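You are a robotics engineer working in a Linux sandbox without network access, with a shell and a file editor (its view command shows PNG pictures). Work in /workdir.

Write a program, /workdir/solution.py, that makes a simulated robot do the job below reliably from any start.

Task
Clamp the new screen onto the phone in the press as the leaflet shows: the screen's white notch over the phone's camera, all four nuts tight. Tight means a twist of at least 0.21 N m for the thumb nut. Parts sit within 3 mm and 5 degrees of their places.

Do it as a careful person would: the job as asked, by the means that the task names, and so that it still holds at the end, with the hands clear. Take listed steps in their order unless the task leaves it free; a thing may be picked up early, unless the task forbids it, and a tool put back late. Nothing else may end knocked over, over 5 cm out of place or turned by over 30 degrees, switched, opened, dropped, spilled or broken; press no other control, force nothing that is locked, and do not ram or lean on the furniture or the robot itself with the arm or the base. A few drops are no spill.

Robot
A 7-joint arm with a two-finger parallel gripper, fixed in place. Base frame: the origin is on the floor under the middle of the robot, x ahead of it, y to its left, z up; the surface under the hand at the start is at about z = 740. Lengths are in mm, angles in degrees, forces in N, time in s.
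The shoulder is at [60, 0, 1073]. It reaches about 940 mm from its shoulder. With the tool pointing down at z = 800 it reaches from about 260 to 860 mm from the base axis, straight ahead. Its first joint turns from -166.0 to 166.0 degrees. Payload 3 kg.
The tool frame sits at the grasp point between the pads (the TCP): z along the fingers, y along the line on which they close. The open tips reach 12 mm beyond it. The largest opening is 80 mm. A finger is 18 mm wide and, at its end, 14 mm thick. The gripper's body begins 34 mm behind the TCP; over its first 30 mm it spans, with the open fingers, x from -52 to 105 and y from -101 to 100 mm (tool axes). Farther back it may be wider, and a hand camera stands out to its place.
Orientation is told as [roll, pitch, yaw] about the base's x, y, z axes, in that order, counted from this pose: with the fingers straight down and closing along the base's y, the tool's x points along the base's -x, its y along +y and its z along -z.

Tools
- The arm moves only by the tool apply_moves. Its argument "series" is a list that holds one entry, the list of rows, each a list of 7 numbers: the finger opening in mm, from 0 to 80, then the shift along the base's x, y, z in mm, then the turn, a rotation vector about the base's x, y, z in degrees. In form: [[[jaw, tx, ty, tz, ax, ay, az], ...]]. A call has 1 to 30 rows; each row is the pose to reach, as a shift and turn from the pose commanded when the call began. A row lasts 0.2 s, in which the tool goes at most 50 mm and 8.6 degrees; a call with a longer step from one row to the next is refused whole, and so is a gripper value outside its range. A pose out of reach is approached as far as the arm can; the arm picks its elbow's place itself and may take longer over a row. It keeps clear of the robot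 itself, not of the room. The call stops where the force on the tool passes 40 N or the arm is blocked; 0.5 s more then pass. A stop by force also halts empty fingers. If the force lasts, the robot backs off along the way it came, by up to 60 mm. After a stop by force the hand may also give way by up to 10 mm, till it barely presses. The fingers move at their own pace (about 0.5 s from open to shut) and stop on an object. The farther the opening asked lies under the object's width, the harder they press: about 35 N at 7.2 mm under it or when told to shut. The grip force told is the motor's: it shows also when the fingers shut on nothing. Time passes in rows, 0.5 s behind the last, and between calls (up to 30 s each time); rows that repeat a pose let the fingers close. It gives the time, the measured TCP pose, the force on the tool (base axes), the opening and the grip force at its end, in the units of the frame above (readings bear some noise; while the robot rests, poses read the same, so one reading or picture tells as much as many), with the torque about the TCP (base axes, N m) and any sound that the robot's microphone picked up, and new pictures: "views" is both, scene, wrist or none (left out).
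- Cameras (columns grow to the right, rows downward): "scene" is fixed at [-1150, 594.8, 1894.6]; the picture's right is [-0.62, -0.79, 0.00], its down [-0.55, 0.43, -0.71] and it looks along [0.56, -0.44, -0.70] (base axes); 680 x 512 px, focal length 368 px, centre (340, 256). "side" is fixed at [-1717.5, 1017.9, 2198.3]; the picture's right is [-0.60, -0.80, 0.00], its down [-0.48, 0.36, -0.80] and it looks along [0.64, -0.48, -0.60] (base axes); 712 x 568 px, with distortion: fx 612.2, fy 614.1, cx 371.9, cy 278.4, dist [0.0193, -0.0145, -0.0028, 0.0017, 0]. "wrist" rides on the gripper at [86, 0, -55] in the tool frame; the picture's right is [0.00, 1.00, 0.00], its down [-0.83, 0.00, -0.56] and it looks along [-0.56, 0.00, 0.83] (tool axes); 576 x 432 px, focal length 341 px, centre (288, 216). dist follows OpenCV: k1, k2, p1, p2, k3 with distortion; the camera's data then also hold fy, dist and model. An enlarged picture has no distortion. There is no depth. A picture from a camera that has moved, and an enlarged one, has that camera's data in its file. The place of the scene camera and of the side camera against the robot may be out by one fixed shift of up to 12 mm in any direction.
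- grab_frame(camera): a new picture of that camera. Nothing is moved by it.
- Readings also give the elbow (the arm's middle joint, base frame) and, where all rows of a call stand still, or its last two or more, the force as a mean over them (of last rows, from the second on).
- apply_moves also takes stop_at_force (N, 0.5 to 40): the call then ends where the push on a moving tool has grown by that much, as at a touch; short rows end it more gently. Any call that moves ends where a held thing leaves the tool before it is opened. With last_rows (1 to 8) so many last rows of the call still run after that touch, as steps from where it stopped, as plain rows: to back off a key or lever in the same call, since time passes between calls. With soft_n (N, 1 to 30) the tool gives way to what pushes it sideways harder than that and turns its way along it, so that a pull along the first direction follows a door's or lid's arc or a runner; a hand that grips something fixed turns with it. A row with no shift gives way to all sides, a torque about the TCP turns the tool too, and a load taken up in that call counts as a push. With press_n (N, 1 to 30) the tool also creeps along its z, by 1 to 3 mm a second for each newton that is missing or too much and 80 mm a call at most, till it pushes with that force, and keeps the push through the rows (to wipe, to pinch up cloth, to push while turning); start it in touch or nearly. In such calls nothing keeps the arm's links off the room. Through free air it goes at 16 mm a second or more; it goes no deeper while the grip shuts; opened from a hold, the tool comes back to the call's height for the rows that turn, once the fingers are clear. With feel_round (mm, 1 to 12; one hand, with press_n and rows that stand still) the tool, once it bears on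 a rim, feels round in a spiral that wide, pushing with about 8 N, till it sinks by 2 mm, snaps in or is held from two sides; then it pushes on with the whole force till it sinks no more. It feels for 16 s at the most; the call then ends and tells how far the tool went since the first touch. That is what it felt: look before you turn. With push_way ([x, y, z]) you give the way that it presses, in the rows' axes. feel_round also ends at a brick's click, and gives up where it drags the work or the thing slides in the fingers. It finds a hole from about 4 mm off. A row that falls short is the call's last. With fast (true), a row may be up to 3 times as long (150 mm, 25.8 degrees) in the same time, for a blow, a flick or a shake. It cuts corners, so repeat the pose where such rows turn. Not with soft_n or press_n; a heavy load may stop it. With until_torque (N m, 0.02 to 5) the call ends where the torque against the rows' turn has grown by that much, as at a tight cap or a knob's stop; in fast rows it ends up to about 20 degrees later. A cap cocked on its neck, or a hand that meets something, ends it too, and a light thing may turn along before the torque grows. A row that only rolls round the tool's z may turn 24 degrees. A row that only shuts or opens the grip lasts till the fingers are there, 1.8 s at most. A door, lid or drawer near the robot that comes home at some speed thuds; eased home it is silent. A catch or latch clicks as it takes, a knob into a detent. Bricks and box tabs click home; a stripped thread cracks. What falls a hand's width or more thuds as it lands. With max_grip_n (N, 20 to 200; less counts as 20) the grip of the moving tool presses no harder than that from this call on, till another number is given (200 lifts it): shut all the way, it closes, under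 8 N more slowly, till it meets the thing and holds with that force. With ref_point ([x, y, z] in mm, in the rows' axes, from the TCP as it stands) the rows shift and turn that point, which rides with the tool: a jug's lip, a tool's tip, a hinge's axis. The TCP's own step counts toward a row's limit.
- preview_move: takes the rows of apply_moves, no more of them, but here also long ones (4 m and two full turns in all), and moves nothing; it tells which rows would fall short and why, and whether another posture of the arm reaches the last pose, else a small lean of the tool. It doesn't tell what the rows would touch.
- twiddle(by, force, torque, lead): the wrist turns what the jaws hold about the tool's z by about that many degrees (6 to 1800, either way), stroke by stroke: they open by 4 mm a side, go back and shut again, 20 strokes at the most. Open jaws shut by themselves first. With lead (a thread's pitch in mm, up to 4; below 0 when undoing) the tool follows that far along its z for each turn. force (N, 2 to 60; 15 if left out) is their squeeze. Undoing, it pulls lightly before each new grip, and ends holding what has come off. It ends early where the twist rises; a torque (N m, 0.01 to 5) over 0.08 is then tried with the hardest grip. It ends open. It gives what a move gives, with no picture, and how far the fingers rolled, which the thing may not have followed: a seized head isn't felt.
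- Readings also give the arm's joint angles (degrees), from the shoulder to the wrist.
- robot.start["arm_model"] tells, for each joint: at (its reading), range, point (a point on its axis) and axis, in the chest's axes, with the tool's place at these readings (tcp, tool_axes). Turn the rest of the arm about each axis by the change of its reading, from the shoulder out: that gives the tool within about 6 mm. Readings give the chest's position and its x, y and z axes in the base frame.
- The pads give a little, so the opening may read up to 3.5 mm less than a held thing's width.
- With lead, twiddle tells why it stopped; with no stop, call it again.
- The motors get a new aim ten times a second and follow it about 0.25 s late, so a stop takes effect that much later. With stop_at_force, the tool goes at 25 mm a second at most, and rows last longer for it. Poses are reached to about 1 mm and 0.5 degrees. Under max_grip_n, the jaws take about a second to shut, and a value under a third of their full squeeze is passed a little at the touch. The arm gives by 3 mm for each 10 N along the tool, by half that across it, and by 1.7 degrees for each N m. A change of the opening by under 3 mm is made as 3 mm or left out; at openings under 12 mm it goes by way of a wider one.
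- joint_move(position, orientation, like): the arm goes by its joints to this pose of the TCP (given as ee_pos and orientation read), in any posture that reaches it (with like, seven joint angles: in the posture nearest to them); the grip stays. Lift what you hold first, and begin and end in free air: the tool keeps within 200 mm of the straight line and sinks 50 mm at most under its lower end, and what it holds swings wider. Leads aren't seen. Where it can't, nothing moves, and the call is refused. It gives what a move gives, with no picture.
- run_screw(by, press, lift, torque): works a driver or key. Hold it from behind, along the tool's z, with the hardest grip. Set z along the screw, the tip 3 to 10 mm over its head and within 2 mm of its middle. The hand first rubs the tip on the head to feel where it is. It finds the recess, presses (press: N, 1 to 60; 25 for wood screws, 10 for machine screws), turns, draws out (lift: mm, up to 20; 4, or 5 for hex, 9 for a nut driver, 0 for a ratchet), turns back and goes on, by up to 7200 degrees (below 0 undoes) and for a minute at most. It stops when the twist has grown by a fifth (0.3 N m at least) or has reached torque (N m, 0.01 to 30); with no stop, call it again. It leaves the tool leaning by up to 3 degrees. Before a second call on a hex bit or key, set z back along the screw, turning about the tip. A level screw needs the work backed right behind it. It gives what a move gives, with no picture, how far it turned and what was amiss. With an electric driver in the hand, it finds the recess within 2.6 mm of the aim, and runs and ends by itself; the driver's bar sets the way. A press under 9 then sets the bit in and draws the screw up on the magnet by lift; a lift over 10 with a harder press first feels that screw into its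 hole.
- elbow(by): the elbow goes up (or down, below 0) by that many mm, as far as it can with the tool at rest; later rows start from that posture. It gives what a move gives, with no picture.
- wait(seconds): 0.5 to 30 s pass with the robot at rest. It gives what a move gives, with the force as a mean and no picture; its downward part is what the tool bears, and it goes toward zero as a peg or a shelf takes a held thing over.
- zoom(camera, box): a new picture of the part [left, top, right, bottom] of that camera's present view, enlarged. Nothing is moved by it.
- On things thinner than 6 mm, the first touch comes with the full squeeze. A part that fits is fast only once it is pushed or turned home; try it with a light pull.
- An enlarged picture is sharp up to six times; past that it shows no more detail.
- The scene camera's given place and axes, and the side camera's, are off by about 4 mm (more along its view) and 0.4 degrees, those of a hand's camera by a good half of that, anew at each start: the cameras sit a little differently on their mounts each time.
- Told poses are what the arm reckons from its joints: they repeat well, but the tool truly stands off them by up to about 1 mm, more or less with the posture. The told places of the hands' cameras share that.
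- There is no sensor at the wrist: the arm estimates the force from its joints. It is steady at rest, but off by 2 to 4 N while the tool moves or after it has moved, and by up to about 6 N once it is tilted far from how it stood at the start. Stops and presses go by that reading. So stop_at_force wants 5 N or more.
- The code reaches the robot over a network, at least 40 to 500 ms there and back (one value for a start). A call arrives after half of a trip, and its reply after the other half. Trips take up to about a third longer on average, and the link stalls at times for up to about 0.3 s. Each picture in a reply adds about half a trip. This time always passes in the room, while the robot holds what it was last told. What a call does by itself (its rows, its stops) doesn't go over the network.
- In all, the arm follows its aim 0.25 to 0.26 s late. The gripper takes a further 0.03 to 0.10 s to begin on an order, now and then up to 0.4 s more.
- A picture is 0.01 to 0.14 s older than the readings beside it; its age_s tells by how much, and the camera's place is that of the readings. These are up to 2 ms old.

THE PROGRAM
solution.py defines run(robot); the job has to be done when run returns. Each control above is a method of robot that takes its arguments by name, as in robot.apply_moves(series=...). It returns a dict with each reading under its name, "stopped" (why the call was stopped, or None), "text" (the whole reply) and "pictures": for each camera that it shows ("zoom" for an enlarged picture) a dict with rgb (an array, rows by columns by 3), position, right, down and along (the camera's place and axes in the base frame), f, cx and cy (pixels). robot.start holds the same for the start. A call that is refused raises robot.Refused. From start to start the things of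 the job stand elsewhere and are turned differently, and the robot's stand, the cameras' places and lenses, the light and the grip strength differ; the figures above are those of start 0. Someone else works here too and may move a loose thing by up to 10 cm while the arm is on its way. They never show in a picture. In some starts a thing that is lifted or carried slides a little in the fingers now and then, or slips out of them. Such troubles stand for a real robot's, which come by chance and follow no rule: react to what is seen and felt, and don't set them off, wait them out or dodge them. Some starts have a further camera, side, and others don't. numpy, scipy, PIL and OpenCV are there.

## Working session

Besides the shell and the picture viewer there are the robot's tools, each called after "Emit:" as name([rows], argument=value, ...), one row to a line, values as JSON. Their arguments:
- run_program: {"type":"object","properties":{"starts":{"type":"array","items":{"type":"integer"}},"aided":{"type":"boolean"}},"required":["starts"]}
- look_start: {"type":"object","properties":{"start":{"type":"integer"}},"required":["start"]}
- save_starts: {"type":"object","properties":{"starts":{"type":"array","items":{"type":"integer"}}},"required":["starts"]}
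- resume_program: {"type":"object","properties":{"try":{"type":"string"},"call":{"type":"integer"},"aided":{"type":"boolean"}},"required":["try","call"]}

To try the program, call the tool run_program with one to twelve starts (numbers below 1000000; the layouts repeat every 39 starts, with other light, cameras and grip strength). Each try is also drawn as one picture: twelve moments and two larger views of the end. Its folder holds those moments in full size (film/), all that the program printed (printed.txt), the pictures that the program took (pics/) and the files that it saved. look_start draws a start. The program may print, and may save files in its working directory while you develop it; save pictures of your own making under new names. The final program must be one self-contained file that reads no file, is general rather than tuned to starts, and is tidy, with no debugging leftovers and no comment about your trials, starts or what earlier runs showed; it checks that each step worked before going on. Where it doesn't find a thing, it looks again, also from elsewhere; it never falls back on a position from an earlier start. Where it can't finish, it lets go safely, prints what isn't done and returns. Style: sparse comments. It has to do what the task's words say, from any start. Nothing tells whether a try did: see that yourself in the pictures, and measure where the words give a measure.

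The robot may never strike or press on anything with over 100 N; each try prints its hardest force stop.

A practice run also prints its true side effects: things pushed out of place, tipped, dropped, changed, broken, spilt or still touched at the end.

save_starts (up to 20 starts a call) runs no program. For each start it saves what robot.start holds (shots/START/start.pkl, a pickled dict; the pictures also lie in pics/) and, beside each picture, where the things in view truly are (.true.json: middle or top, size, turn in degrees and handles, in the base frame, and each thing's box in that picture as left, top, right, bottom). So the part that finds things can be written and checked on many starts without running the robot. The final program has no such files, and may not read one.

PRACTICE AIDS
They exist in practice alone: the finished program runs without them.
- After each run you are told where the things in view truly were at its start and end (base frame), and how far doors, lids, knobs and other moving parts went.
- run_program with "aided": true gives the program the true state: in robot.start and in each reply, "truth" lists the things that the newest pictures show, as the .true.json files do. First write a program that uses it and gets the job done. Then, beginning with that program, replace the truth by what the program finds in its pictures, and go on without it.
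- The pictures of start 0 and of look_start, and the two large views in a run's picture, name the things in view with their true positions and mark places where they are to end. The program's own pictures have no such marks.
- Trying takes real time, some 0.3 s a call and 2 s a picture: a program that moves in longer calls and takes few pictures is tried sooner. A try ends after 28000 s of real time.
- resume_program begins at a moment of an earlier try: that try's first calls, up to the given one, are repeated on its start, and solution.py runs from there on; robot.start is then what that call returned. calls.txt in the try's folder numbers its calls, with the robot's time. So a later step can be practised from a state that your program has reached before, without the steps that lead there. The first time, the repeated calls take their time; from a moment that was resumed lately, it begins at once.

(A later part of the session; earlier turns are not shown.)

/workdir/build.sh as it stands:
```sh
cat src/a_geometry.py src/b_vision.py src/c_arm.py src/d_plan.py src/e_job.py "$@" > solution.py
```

```bash
cd /workdir; cat src/e_job.py
```

```text
# The job

KIT = {GUIDE: 4, PHONE: 1, SCREEN: 1, PAD: 1, BRIDGE: 2, NUT: 4}
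# The height on the base at which each part meets what guides it.
RIMS = {GUIDE: PEG_TOP, PHONE: 32, SCREEN: 32, PAD: 32, BRIDGE: STUD_TOP, NUT: STUD_TOP}
NUT_SEAT = PLATE + BRIDGE.height
SNUG, TIGHT = 0.15, 0.33  # N m


class Mishap(Exception):
    """A step did not work and is to be tried again."""


class Job:
    def __init__(self, robot):
        self.robot, self.arm = robot, Arm(robot)
        self.mat = self.leaflet = self.base = None
        self.loose = []
        self.built = []  # posed in the base's frame
        self.held, self.held_width = None, 0.0  # posed in the tool frame

    @property
    def press(self):
        built = [Thing(part.shape, self.base.pose @ part.pose) for part in self.built]
        return [self.base] + built if self.base else []

    def others(self, *but):
        return [thing for thing in [self.leaflet] + self.press + self.loose if thing not in but]

    def space(self, *but):
        return Space(self.mat, self.others(*but))

    def missing(self, shape):
        return KIT[shape] - sum(thing.shape is shape for thing in self.loose + self.built + [self.held] if thing)

    # Moving and looking

    def travel(self, goal):
        """Goes to the goal over whatever stands between."""
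        arm, space = self.arm, self.space()
        boxes = hand_blocks(max(arm.jaw, arm.width))
        if self.held:
            boxes = np.vstack([boxes, [np.c_[self.held.corners.min(0), self.held.corners.max(0)]]])
        lifts = (0, 20, 40, 70, 120, 200)
        for first, last, detour in sorted(product(lifts, lifts, (0, 90, -90)), key=lambda way: np.abs(way).sum()):
            stops = [raised(arm.aim, first), raised(goal, last)]
            if detour:
                path = route(stops)
                middle = path[len(path) // 2]
                stops.insert(1, shifted(middle, turn(z=bearing(middle[:3, 3] - SHOULDER)) @ (detour, 0, 0)))
            if all(205 < wrist_distance(tool) < 718 and lowest(tool, boxes) > space.floor + 12
                   and space.gaps(tool, boxes).min() > 7 for tool in route(stops, 25)):
                break
        else:
            stops = [raised(tool, max(0, space.floor + 330 - tool[2, 3])) for tool in (arm.aim, goal)]
            note('text', 'NO FREE PATH')
        moved = arm.move(*stops, goal)
        self.check_hold()
        if not moved or max(apart(arm.tool, goal)) > 4:
            note('short', goal)
            raise Mishap("the hand did not get where it was sent")

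    def look(self, target, distance, points=None, lean=15, heading=None):
        """Takes a picture of the target from a place that is free and in reach."""
        space, options = self.space(), []
        wanted = bearing(-self.arm.tool[:3, 0]) if heading is None else heading
        for swing, slant, scale in product(range(-180, 180, 20), range(-20, 31, 10), (1, 0.85)):
            tool = viewpoint(target, distance * scale, wanted + swing, lean + slant)
            cost = 3 * strain(tool) + abs(swing) / (90 if heading is None else 30) + abs(slant) / 15 + 5 * (1 - scale)
            options.append((cost, tool))
        for cost, tool in sorted(options, key=lambda option: option[0]):
            if cost < np.inf and space.gaps(tool, hand_blocks(80)).min() > 25:
                if not self.held:
                    self.arm.jaw = 80.0
                self.travel(tool)
                break
        return self.arm.picture(points)

    def scan(self, distance=480, lean=10):
        """Pictures of the whole mat."""
        stations = [-330, -110, 110, 330]
        if apply(inverse(self.mat.pose), self.arm.tool[:3, 3])[0] > 0:
            stations.reverse()
        return [self.look(apply(self.mat.pose, (x, 0, 0)), distance,
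                          apply(self.mat.pose, block((x - 160, x + 160), (-230, 230), (0,))),
                          lean, bearing(self.mat.pose[:3, 1])) for x in stations]

    # Finding things

    def survey(self):
        """Finds the mat, the leaflet, the base and the parts, and calibrates the camera on the base."""
        for mat in self.likely_mats():
            self.set_mat(mat)
            poster = self.look(apply(self.mat.pose, (0, 260, 90)), 500, None, 35, bearing(self.mat.pose[:3, 1]))
            views = self.scan()
            mat = best_of(candidates(MAT, views + [poster], self.mat.pose, (160, 60), mat.pose[2, 3], 1)) or mat
            self.set_mat(fit(mat, views, (5, 5, FIXED, FIXED, FIXED, 0.7)))
            if self.find_base(views, self.mat.pose, MAT_SIZE):
                break
        else:
            raise Stuck("the press was not found")
        guesses = [self.mat.pose @ pose((x, y, -MAT_HEIGHT), yaw=yaw)
                   for x, y, yaw in product((-100, -35, 30, 95), (200, 220, 240), (-6, 0, 6))]
        leaflet = best_of(fit(Thing(LEAFLET, guess), [poster], (20, 10, FIXED, 0.3, FIXED, 3),
                              axes=self.mat.pose[:3, :3]) for guess in guesses)
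        if leaflet.match > 0.5:
            self.leaflet = leaflet
        self.calibrate_camera()
        self.find_parts(views, self.mat.pose, MAT_SIZE + 70)

    def likely_mats(self):
        arm, top = self.arm, BENCH_Z + MAT_HEIGHT
        pictures = self.robot.start["pictures"]
        views = [View(pictures[name], arm.tool, arm.width) for name in ("scene", "wrist")]
        area, start = pose((*arm.tool[:2, 3], 0)), raised(arm.tool, 80)
        yield from candidates(MAT, views, area, (480, 480), top, 1)
        for swing in (-40, 40, 120):
            arm.move(hand(start[:3, 3], bearing(start[:3, 3] - SHOULDER) + swing))
            views.append(arm.picture())
        yield from candidates(MAT, views, area, (480, 480), top, 2)

    def set_mat(self, mat):
        """Takes the mat with its y axis away from the robot, and the leaflet as close behind it."""
        if mat.pose[:3, 1] @ (mat.middle - SHOULDER) < 0:
            mat.pose = mat.pose @ pose(yaw=180)
        self.mat, self.leaflet = mat, Thing(LEAFLET, mat.pose @ pose((0, 200, -MAT_HEIGHT)))

    def find_base(self, views, area, half):
        guesses = candidates(BASE, views, area, half, self.mat.pose[2, 3], 3)
        if self.base:
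            for guess in guesses:
                if guess.pose[:3, 0] @ self.base.pose[:3, 0] < 0:
                    guess.pose = guess.pose @ pose(yaw=180)
            guesses.append(self.base)
        base = best_of(self.fit_base(guess, views) for guess in guesses)
        if base and base.match > 0.58:
            self.base = base
        return base is self.base and base is not None

    def fit_base(self, guess, views):
        covers = [Thing(part.shape, guess.pose @ part.pose) for part in self.built]
        if self.held:
            covers.append(Thing(self.held.shape, self.arm.tool @ self.held.pose))
        return fit(guess, views, (3, 3, 1, FIXED, FIXED, 2), covers)

    def calibrate_camera(self):
        for _ in range(3):
            out = bearing(self.base.middle - SHOULDER)
            views = [self.look(self.base.middle, distance, self.base.corners, lean, out + swing)
                     for swing, lean, distance in ((-60, 10, 300), (-30, 38, 230), (30, 12, 230), (75, 38, 300), (120, 15, 280))]
            if calibrate(self.base, views):
                self.mat.pose[2, 3] = self.base.pose[2, 3]
                return
            self.relocate_base()
        raise Stuck("the camera could not be calibrated")

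    def relocate_base(self):
        if not (self.find_base([self.look(self.base.middle, 380)], self.base.pose, (130, 130))
                or self.find_base(self.scan(), self.mat.pose, MAT_SIZE)):
            raise Stuck("the press was lost from sight")

    def find_parts(self, views, area, half):
        """Renews what is known of the loose parts, as far as the pictures show them."""
        guesses = [thing for thing in self.loose if any(view.shows(thing) for view in views)]
        self.loose = [thing for thing in self.loose if thing not in guesses]
        for shape, count in KIT.items():
            count -= sum(part.shape is shape for part in self.built)
            if count:
                guesses += candidates(shape, views, area, half, self.mat.pose[2, 3], count + 2)
        press = self.press
        found = [recognise(guess, views, press) for guess in guesses if any(view.shows(guess) for view in views)]
        for thing in sorted(found, key=lambda thing: -thing.match):
            if (thing.match > (0.65 if self.missing(thing.shape) > 0 else 0.85)
                    and not any(thing.overlaps(other, 1) or other.overlaps(thing, 1) for other in self.loose)
                    and not any(thing.overlaps(other, -1) for other in press + [self.leaflet])):
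                self.loose.append(thing)
        note('parts', self.loose)

    def find(self, shape):
        """A loose part of this kind, freshly seen with what lies round it."""
        wider = iter([(480, 10), (400, 30)])
        for _ in range(8):
            known = [thing for thing in self.loose if thing.shape is shape]
            if not known:
                views = self.scan(*next(wider, (420, 0)))
                self.find_base(views, self.mat.pose, MAT_SIZE)
                self.find_parts(views, self.mat.pose, MAT_SIZE + 70)
                continue
            thing = min(known, key=lambda thing: np.linalg.norm(thing.middle - self.base.middle))
            view = self.look(thing.middle, 290)
            if view.shows(self.base):
                self.find_base([view], self.base.pose, (130, 130))
            self.find_parts([view], pose(thing.middle), (170, 170))
            if thing in self.loose:
                self.loose.remove(thing)
            known = [thing for thing in self.loose if thing.shape is shape and view.shows(thing)]
            if known:
                return min(known, key=lambda other: np.linalg.norm(other.middle - thing.middle))
        raise Stuck(f"no {shape.name} was found")

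    # Handling parts

    def check_hold(self):
        if self.held and self.arm.width < self.held_width - 5:
            name, self.held = self.held.shape.name, None
            raise Mishap(f"the {name} slipped out of the fingers")

    def seat_costs(self, shape, seats, space):
        """Each grasp with the cost of seating the part from it."""
        placed = [self.base.pose @ seat for seat in seats]
        return [(grasp, grasp.cost + space.seating(shape, grasp.tool, grasp.width, placed)[0]) for grasp in grasps(shape)]

    def fetch(self, thing, seats):
        """Picks a part up, if possible so that it can be seated with the same grip."""
        shape, space = thing.shape, self.space(thing)
        options = self.seat_costs(shape, seats, space)
        by_regrasp = min(cost for _, cost in options) + REGRASP_COST
        best = space.best_grasp(thing, [(grasp, min(cost, grasp.cost + by_regrasp)) for grasp, cost in options])
        if not best:
            return self.slide_nearer(thing, space)
        self.take(thing, *best)
        self.loose.remove(thing)
        self.held, self.held_width = Thing(shape, inverse(self.arm.tool) @ thing.pose), self.arm.width
        self.arm.move(raised(self.arm.aim, 15), pace=8.0)
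        self.check_hold()

    def slide_nearer(self, thing, space):
        best = space.best_grasp(thing, [(grasp, grasp.cost) for grasp in far_grasps(thing.shape)])
        if not best:
            raise Stuck(f"there is no way to take the {thing.shape.name}")
        self.take(thing, *best)
        arm, inward = self.arm, bearing(SHOULDER - thing.middle)
        shifts = [turn(z=inward + swing) @ (length, 0, 0) for length in (50, 30) for swing in (0, -30, 30, -60, 60)]
        shift = max(shifts, key=lambda shift: min(12, space.room_for(Thing(thing.shape, shifted(thing.pose, shift))),
                                                  space.gaps(shifted(arm.aim, shift), hand_blocks(80)).min()))
        arm.move(shifted(raised(arm.aim, 0.5), shift), pace=5.0)
        thing.pose = shifted(thing.pose, shift)
        arm.grip(best[1])
        arm.move(raised(arm.aim, 50))

    def take(self, thing, grasp, opening):
        """Closes the fingers on a loose part."""
        arm = self.arm

        def above(height):
            tool = thing.pose @ grasp.tool
            return shifted(tool, height * ((0, 0, 1) - tool[2, 1] * tool[:3, 1]))

        arm.jaw = opening
        self.travel(above(50))
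        seen = recognise(thing, [arm.picture(thing.corners)], self.others(thing))
        note('hover', seen, thing)
        distance, angle = apart(seen.pose, thing.pose)
        if seen.match < 0.6:
            raise Mishap(f"the {thing.shape.name} is not where it was")
        thing.pose = seen.pose
        if distance > 8 or angle > 12:
            raise Mishap(f"the {thing.shape.name} lies differently")
        if arm.move(above(22), pace=15.0):
            arm.creep(above(0))
        note('down', above(0))
        if apart(arm.tool, above(0))[0] > 2.5:
            arm.move(above(50))
            raise Mishap(f"the fingers did not get round the {thing.shape.name}")
        arm.grip(0)
        note('gripped', above(0))
        if not PINCHES[thing.shape][0][2] - 4.5 < arm.width < grasp.width + 3:
            arm.grip(opening)
            arm.move(above(50))
            raise Mishap(f"the fingers missed the {thing.shape.name}")

    def measure_hold(self):
        """Sees how the part lies in the fingers."""
        arm = self.arm
        seen = guess = Thing(self.held.shape, arm.tool @ self.held.pose)
        view = arm.picture(guess.corners)
        for _ in range(2):
            seen = best_of(fit(seen, [view], spread, axes=arm.tool[:3, :3])
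                           for spread in ((1, 1, 1, 1, 1, 1), (2, 2, 2, 3, 3, 3), (4, 1.5, 4, 1.5, 10, 1.5)))
        note('held', seen, guess)
        if seen.match > 0.5:
            self.held.pose = inverse(arm.tool) @ seen.pose

    def let_go(self):
        arm = self.arm
        thing = Thing(self.held.shape, arm.tool @ self.held.pose)
        arm.grip(self.held_width + 8)
        self.held = None
        self.loose.append(thing)
        arm.move(raised(arm.aim, 15), pace=5.0)
        arm.move(raised(arm.aim, 40))
        return thing

    def park(self, seats):
        """Lays the held part down on a free spot of the mat, for a better grip."""
        arm, shape, space = self.arm, self.held.shape, self.space()
        tool = inverse(self.held.pose)
        spots = [Thing(shape, self.mat.pose @ pose((x, y, 0), yaw=yaw))
                 for x, y, yaw in product(range(-360, 361, 30), range(-120, 121, 30), range(0, 360, 30))]
        spots.sort(key=lambda spot: 40 * strain(spot.pose @ tool) + np.linalg.norm(spot.middle - arm.tool[:3, 3]) / 5)
        options = sorted(self.seat_costs(shape, seats, space), key=lambda option: option[1])[:4]
        for margin, spot in product((25, 8), spots):
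            if (space.room_for(spot) > margin and space.cost(landing(spot.pose, tool), self.held_width + 8) < 75 / margin
                    and any(space.taking(spot.pose @ grasp.tool, grasp.width)[0] < 75 / margin for grasp, _ in options)):
                break
        else:
            raise Stuck(f"there is no free spot for the {shape.name}")
        note('park', spot, spot)
        self.travel(raised(landing(spot.pose, tool), 25))
        self.measure_hold()
        arm.creep(landing(spot.pose, inverse(self.held.pose)))
        self.check_hold()
        self.let_go()

    def insert(self, seat):
        """Lowers the held part onto its seat, feeling about a little if it catches."""
        arm, shape = self.arm, self.held.shape

        def at(height):
            return raised(self.base.pose @ seat @ inverse(self.held.pose), height - seat[2, 3])

        self.travel(at(STUD_TOP + 10))
        self.measure_hold()
        base = self.fit_base(self.base, [arm.picture(self.base.corners)])
        note('base', base, self.base)
        if base.match < 0.58:
            self.relocate_base()
            raise Mishap("the press is not where it was")
        self.base = base
        goal = landing(base.pose @ seat, inverse(self.held.pose))
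        if self.space().cost(goal, self.held_width + 6) == np.inf:
            raise Mishap(f"the {shape.name} has moved in the fingers")
        for offset in ((0, 0, 0), (0.4, 0.4, 0), (-0.4, -0.4, 0), (0.4, -0.4, 0), (-0.4, 0.4, 0)):
            offset = base.pose[:3, :3] @ offset
            if arm.move(shifted(at(RIMS[shape] + 3), offset), pace=15.0):
                arm.creep(shifted(raised(goal, -1.5 * (shape is not SCREEN)), offset))
            note('seated', goal)
            self.check_hold()
            if arm.tool[2, 3] < goal[2, 3] + 1.5:
                return
        arm.move(at(STUD_TOP + 10))
        raise Mishap(f"the {shape.name} did not go in")

    def accept(self, thing, seats):
        """Counts a part as built in if it lies in one of the seats."""
        frame = inverse(self.base.pose) @ thing.pose
        for seat in seats:
            distance, angle = apart(frame, seat)
            if thing.shape is NUT:
                distance, angle = np.linalg.norm((frame - seat)[:3, 3] * (1, 1, 0.2)), tilt(frame) / 2
            if thing.match > 0.6 and distance < 2.8 and angle < 4:
                self.loose.remove(thing)
                self.built.append(Thing(thing.shape, seat))
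                return True
        return False

    def install(self, shape, seats):
        """Brings a part of this kind to one of the seats that are still free."""
        seats = [seat for seat in seats if not any(
            part.shape is shape and apart(part.pose, seat)[0] < 20 for part in self.built)]
        for _ in range(15):
            try:
                if not self.held:
                    thing = self.find(shape)
                    if self.accept(thing, seats):
                        return
                    self.fetch(thing, seats)
                    continue
                space = self.space()
                cost, number = space.seating(shape, inverse(self.held.pose), self.held_width,
                                             [self.base.pose @ seat for seat in seats])
                if cost > min(cost for _, cost in self.seat_costs(shape, seats, space)) + REGRASP_COST + 2:
                    self.park(seats)
                    continue
                self.insert(seats[number])
                if shape is NUT:
                    self.arm.twiddle(300, SNUG)
                thing = self.let_go()
                guess = Thing(shape, self.base.pose @ seats[number])
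                seen = fit(guess, [self.arm.picture(guess.corners)], (2, 2, 2, 2, 2, 3), self.press)
                note('check', seen, guess)
                thing.pose, thing.match = seen.pose, seen.match
                if self.accept(thing, seats):
                    return
            except Mishap as mishap:
                print(f"Trying again: {mishap}.")
        raise Stuck(f"the {shape.name} could not be put in its place")

    # The nuts

    def reach_round(self, nut):
        """Brings the open fingers round a nut on its stud; tells how far it is above the bridge."""
        arm = self.arm

        def above(frame, height):
            return hand(frame[:3, 3] + (0, 0, 16 + height), bearing(frame[:3, 3] - SHOULDER) + 130)

        arm.jaw = 38.0
        if apart(arm.aim, self.base.pose @ nut.pose)[0] < 30:
            arm.move(raised(arm.aim, 30))
        self.travel(above(self.base.pose @ nut.pose, 30))
        view = arm.picture(self.base.corners)
        if not self.find_base([view], self.base.pose, (60, 60)):
            self.relocate_base()
            raise Mishap("the press is not where it was")
        guess = Thing(NUT, self.base.pose @ nut.pose)
        seen = fit(guess, [view], (1.5, 1.5, 3, FIXED, FIXED, FIXED))
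        note('nut', seen, guess)
        if seen.match < 0.55:
            raise Mishap("the nut is not seen on its stud")
        nut.pose[2, 3] = seen.pose[2, 3] - self.base.pose[2, 3]
        if not arm.move(above(seen.pose, 0), pace=5.0, stop_at_force=12):
            raise Mishap("the fingers did not get round the nut")
        return nut.pose[2, 3] - NUT_SEAT

    def screw_down(self, nut):
        risen = False
        for _ in range(10):
            try:
                left = self.reach_round(nut)
                note('text', f'left {left:.2f}')
                if risen and left < 1.5:
                    return
                risen = self.arm.twiddle(1800, SNUG)
            except Mishap as mishap:
                print(f"Trying again: {mishap}.")
        raise Stuck("a nut does not run down its stud")

    def build(self):
        for _ in range(4):
            self.install(GUIDE, [pose((*(PEG - 6.5) * way, PLATE), yaw=bearing(way) - 45) for way in QUADRANTS])
        self.install(PHONE, self.phone_seats())
        self.install(SCREEN, [raised(self.built[-1].pose, PHONE.height)])
        self.install(PAD, [raised(self.built[-1].pose, SCREEN.height) @ pose(yaw=yaw) for yaw in (0, 180)])
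        for _ in range(2):
            self.install(BRIDGE, [pose((x, 0, PLATE), yaw=yaw) for x in (-STUD[0], STUD[0]) for yaw in (90, -90)])
        for _ in range(4):
            self.install(NUT, [pose((*STUD * way, STUD_TOP - 3), yaw=yaw) for way in QUADRANTS for yaw in range(0, 360, 40)])
            self.screw_down(self.built[-1])
            tighten_test(self, self.built[-1])
            return

    def phone_seats(self):
        """The ways round for the phone that let the wrist bring the screen the same way round."""
        seats = [pose((0, 0, PLATE), yaw=yaw) for yaw in (0, 180)]
        for screen in self.loose:
            if screen.shape is SCREEN:
                costs = [min(grasp.cost + strain(screen.pose @ grasp.tool) + strain(self.base.pose @ seat @ grasp.tool)
                             for grasp in grasps(SCREEN)) for seat in seats]
                return [seat for seat, cost in zip(seats, costs) if cost <= min(costs) + 2]
        return seats
```

```bash
cd /workdir; cat dev/hooks.py dev/h3.py; cat dev/mont.py; ls runs
```

```text
import pickle, time, builtins
np.set_printoptions(precision=2, suppress=True, legacy='1.25')
JOB = None
LOG = open('log.txt', 'w', buffering=1)
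def log(*a): builtins.print(*a, file=LOG)
def print(*a):
    log('!!', *a); builtins.print(f"[{JOB.arm.reply['t']}]", *a)
def note(tag, a=None, b=None, c=None):
    arm = JOB.arm; t = arm.reply['t']
    if tag == 'parts':
        log(f"{t} parts:", ' '.join(f"{x.shape.name.split()[-1]}{x.middle.round().astype(int).tolist()}{x.match:.2f}" + (f"/{tilt(x.pose):.0f}" if tilt(x.pose) > 3 else '') for x in a))
    elif tag == 'plan':
        g = b and b[0]
        log(f"{t} PLAN {a.shape.name} cost {c:.1f}", *(() if g is None else ('tips', apply(g.tool, (0, 0, 12)), 'pitch', round(180 - tilt(g.tool)), 'open', b[1], 'twist', round(twist(a.pose @ g.tool)), 'wd', round(wrist_distance(a.pose @ g.tool)))))
    elif tag == 'zoom':
        global TRUTH, ZOOMS
        TRUTH = a.get('truth') or []; ZOOMS += 1
        if ZOOMS == 1: log(list(a))
    elif tag == 'text':
        log(f"{t}", a)
    elif b is None:
        log(f"{t}   {tag}: off", arm.tool[:3, 3] - a[:3, 3], rotvec(arm.tool[:3, :3] @ a[:3, :3].T), 'F', arm.reply['force'], 'w', arm.width, arm.reply['grasp_force'], 'q7', arm.reply['joint angles'][6], (arm.reply['stopped'] or '')[:70])
    else:
        log(f"{t}   {tag}: match {a.match:.2f} at", a.middle, 'moved', a.middle - b.middle, rotvec(a.pose[:3, :3] @ b.pose[:3, :3].T), truth_of(a), f'#{ZOOMS}')
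TRUTH, ZOOMS = [], 0
def truth_of(a):
    near = [x for x in TRUTH if a.shape.name.split()[-1] in x['name'] and np.linalg.norm(a.middle - x['centre']) < 25]
    return 'err %s yaw %d tilt %d' % (a.middle - near[0]['centre'], near[0]['yaw'], near[0]['tilt']) if near else ''

SHAPES = {s.name: s for s in (GUIDE, PHONE, SCREEN, PAD, BRIDGE, NUT, BASE, MAT, LEAFLET)}
def save_state(job, name):
    f = lambda x: x and (x.shape.name, x.pose, x.match)
    pickle.dump(dict(mat=f(job.mat), leaflet=f(job.leaflet), base=f(job.base), held=f(job.held), held_width=job.held_width,
                     loose=list(map(f, job.loose)), built=list(map(f, job.built)), mount=job.arm.mount, jaw=job.arm.jaw, lens=job.arm.lens, t=job.arm.reply['t']), open(name, 'wb'))
    log('saved', name, job.arm.reply['t'])
def load_state(robot, name):
    global JOB
    d = pickle.load(open(name, 'rb')); g = lambda x: x and Thing(SHAPES[x[0]], x[1], x[2])
    robot.start['pictures'] = {'wrist': dict(rgb=np.zeros((432, 576, 3)), f=d['lens'][1], cx=288, cy=216)}
    JOB = job = Job(robot)
    job.mat, job.leaflet, job.base, job.held = (g(d[k]) for k in ('mat', 'leaflet', 'base', 'held'))
    job.loose, job.built, job.held_width = list(map(g, d['loose'])), list(map(g, d['built'])), d['held_width']
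    job.arm.mount[:] = d['mount']; job.arm.jaw = d['jaw']
    return job
_init, _install = Job.__init__, Job.install
def init(self, robot):
    global JOB
    JOB = self; _init(self, robot)
def install(self, shape, seats):
    save_state(self, f'state{len(self.built)}.pkl'); return _install(self, shape, seats)
Job.__init__, Job.install = init, install

def tighten_test(job, nut):
    for torque in (0.21, 0.21, 0.33, 0.33, 0.5, 0.9):
        job.arm.twiddle(45, torque); job.reach_round(nut)

def run(robot):
    job = Job(robot)
    try:
        job.survey(); log(job.arm.mount[:3, 3], job.base.pose[:3, 3])
        job.build()
    except Stuck as e:
        print('STUCK', e)
    save_state(job, 'end.pkl')
import sys, cv2, numpy as np
out=sys.argv[1]; cols=int(sys.argv[2]); sc=float(sys.argv[3]); fs=sys.argv[4:]
ims=[]
for f in fs:
    im=cv2.imread(f); im=cv2.resize(im,None,fx=sc,fy=sc,interpolation=cv2.INTER_CUBIC if sc>1 else cv2.INTER_AREA)
    cv2.putText(im,'/'.join(f.split('/')[-3::2])[-28:],(3,12),0,0.4,(0,255,0),1); ims.append(im)
h=max(i.shape[0] for i in ims); w=max(i.shape[1] for i in ims)
M=np.zeros((h*((len(ims)+cols-1)//cols),w*cols,3),np.uint8)
for k,i in enumerate(ims): M[k//cols*h:k//cols*h+i.shape[0],k%cols*w:k%cols*w+i.shape[1]]=i
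cv2.imwrite(out,M)
004_start3
005_start3
006_start18
007_start0
007_start24
008_start3
009_start0
009_start1
009_start13
009_start15
009_start16
009_start19
009_start2
009_start23
009_start24
009_start5
009_start7
009_start9
010_start3
011_start3
012_start3
013_start3
```

```bash
cd /workdir; sh build.sh dev/hooks.py dev/h3.py; python3 -c "import ast;ast.parse(open('solution.py').read())"
```

```text
(no output)
```

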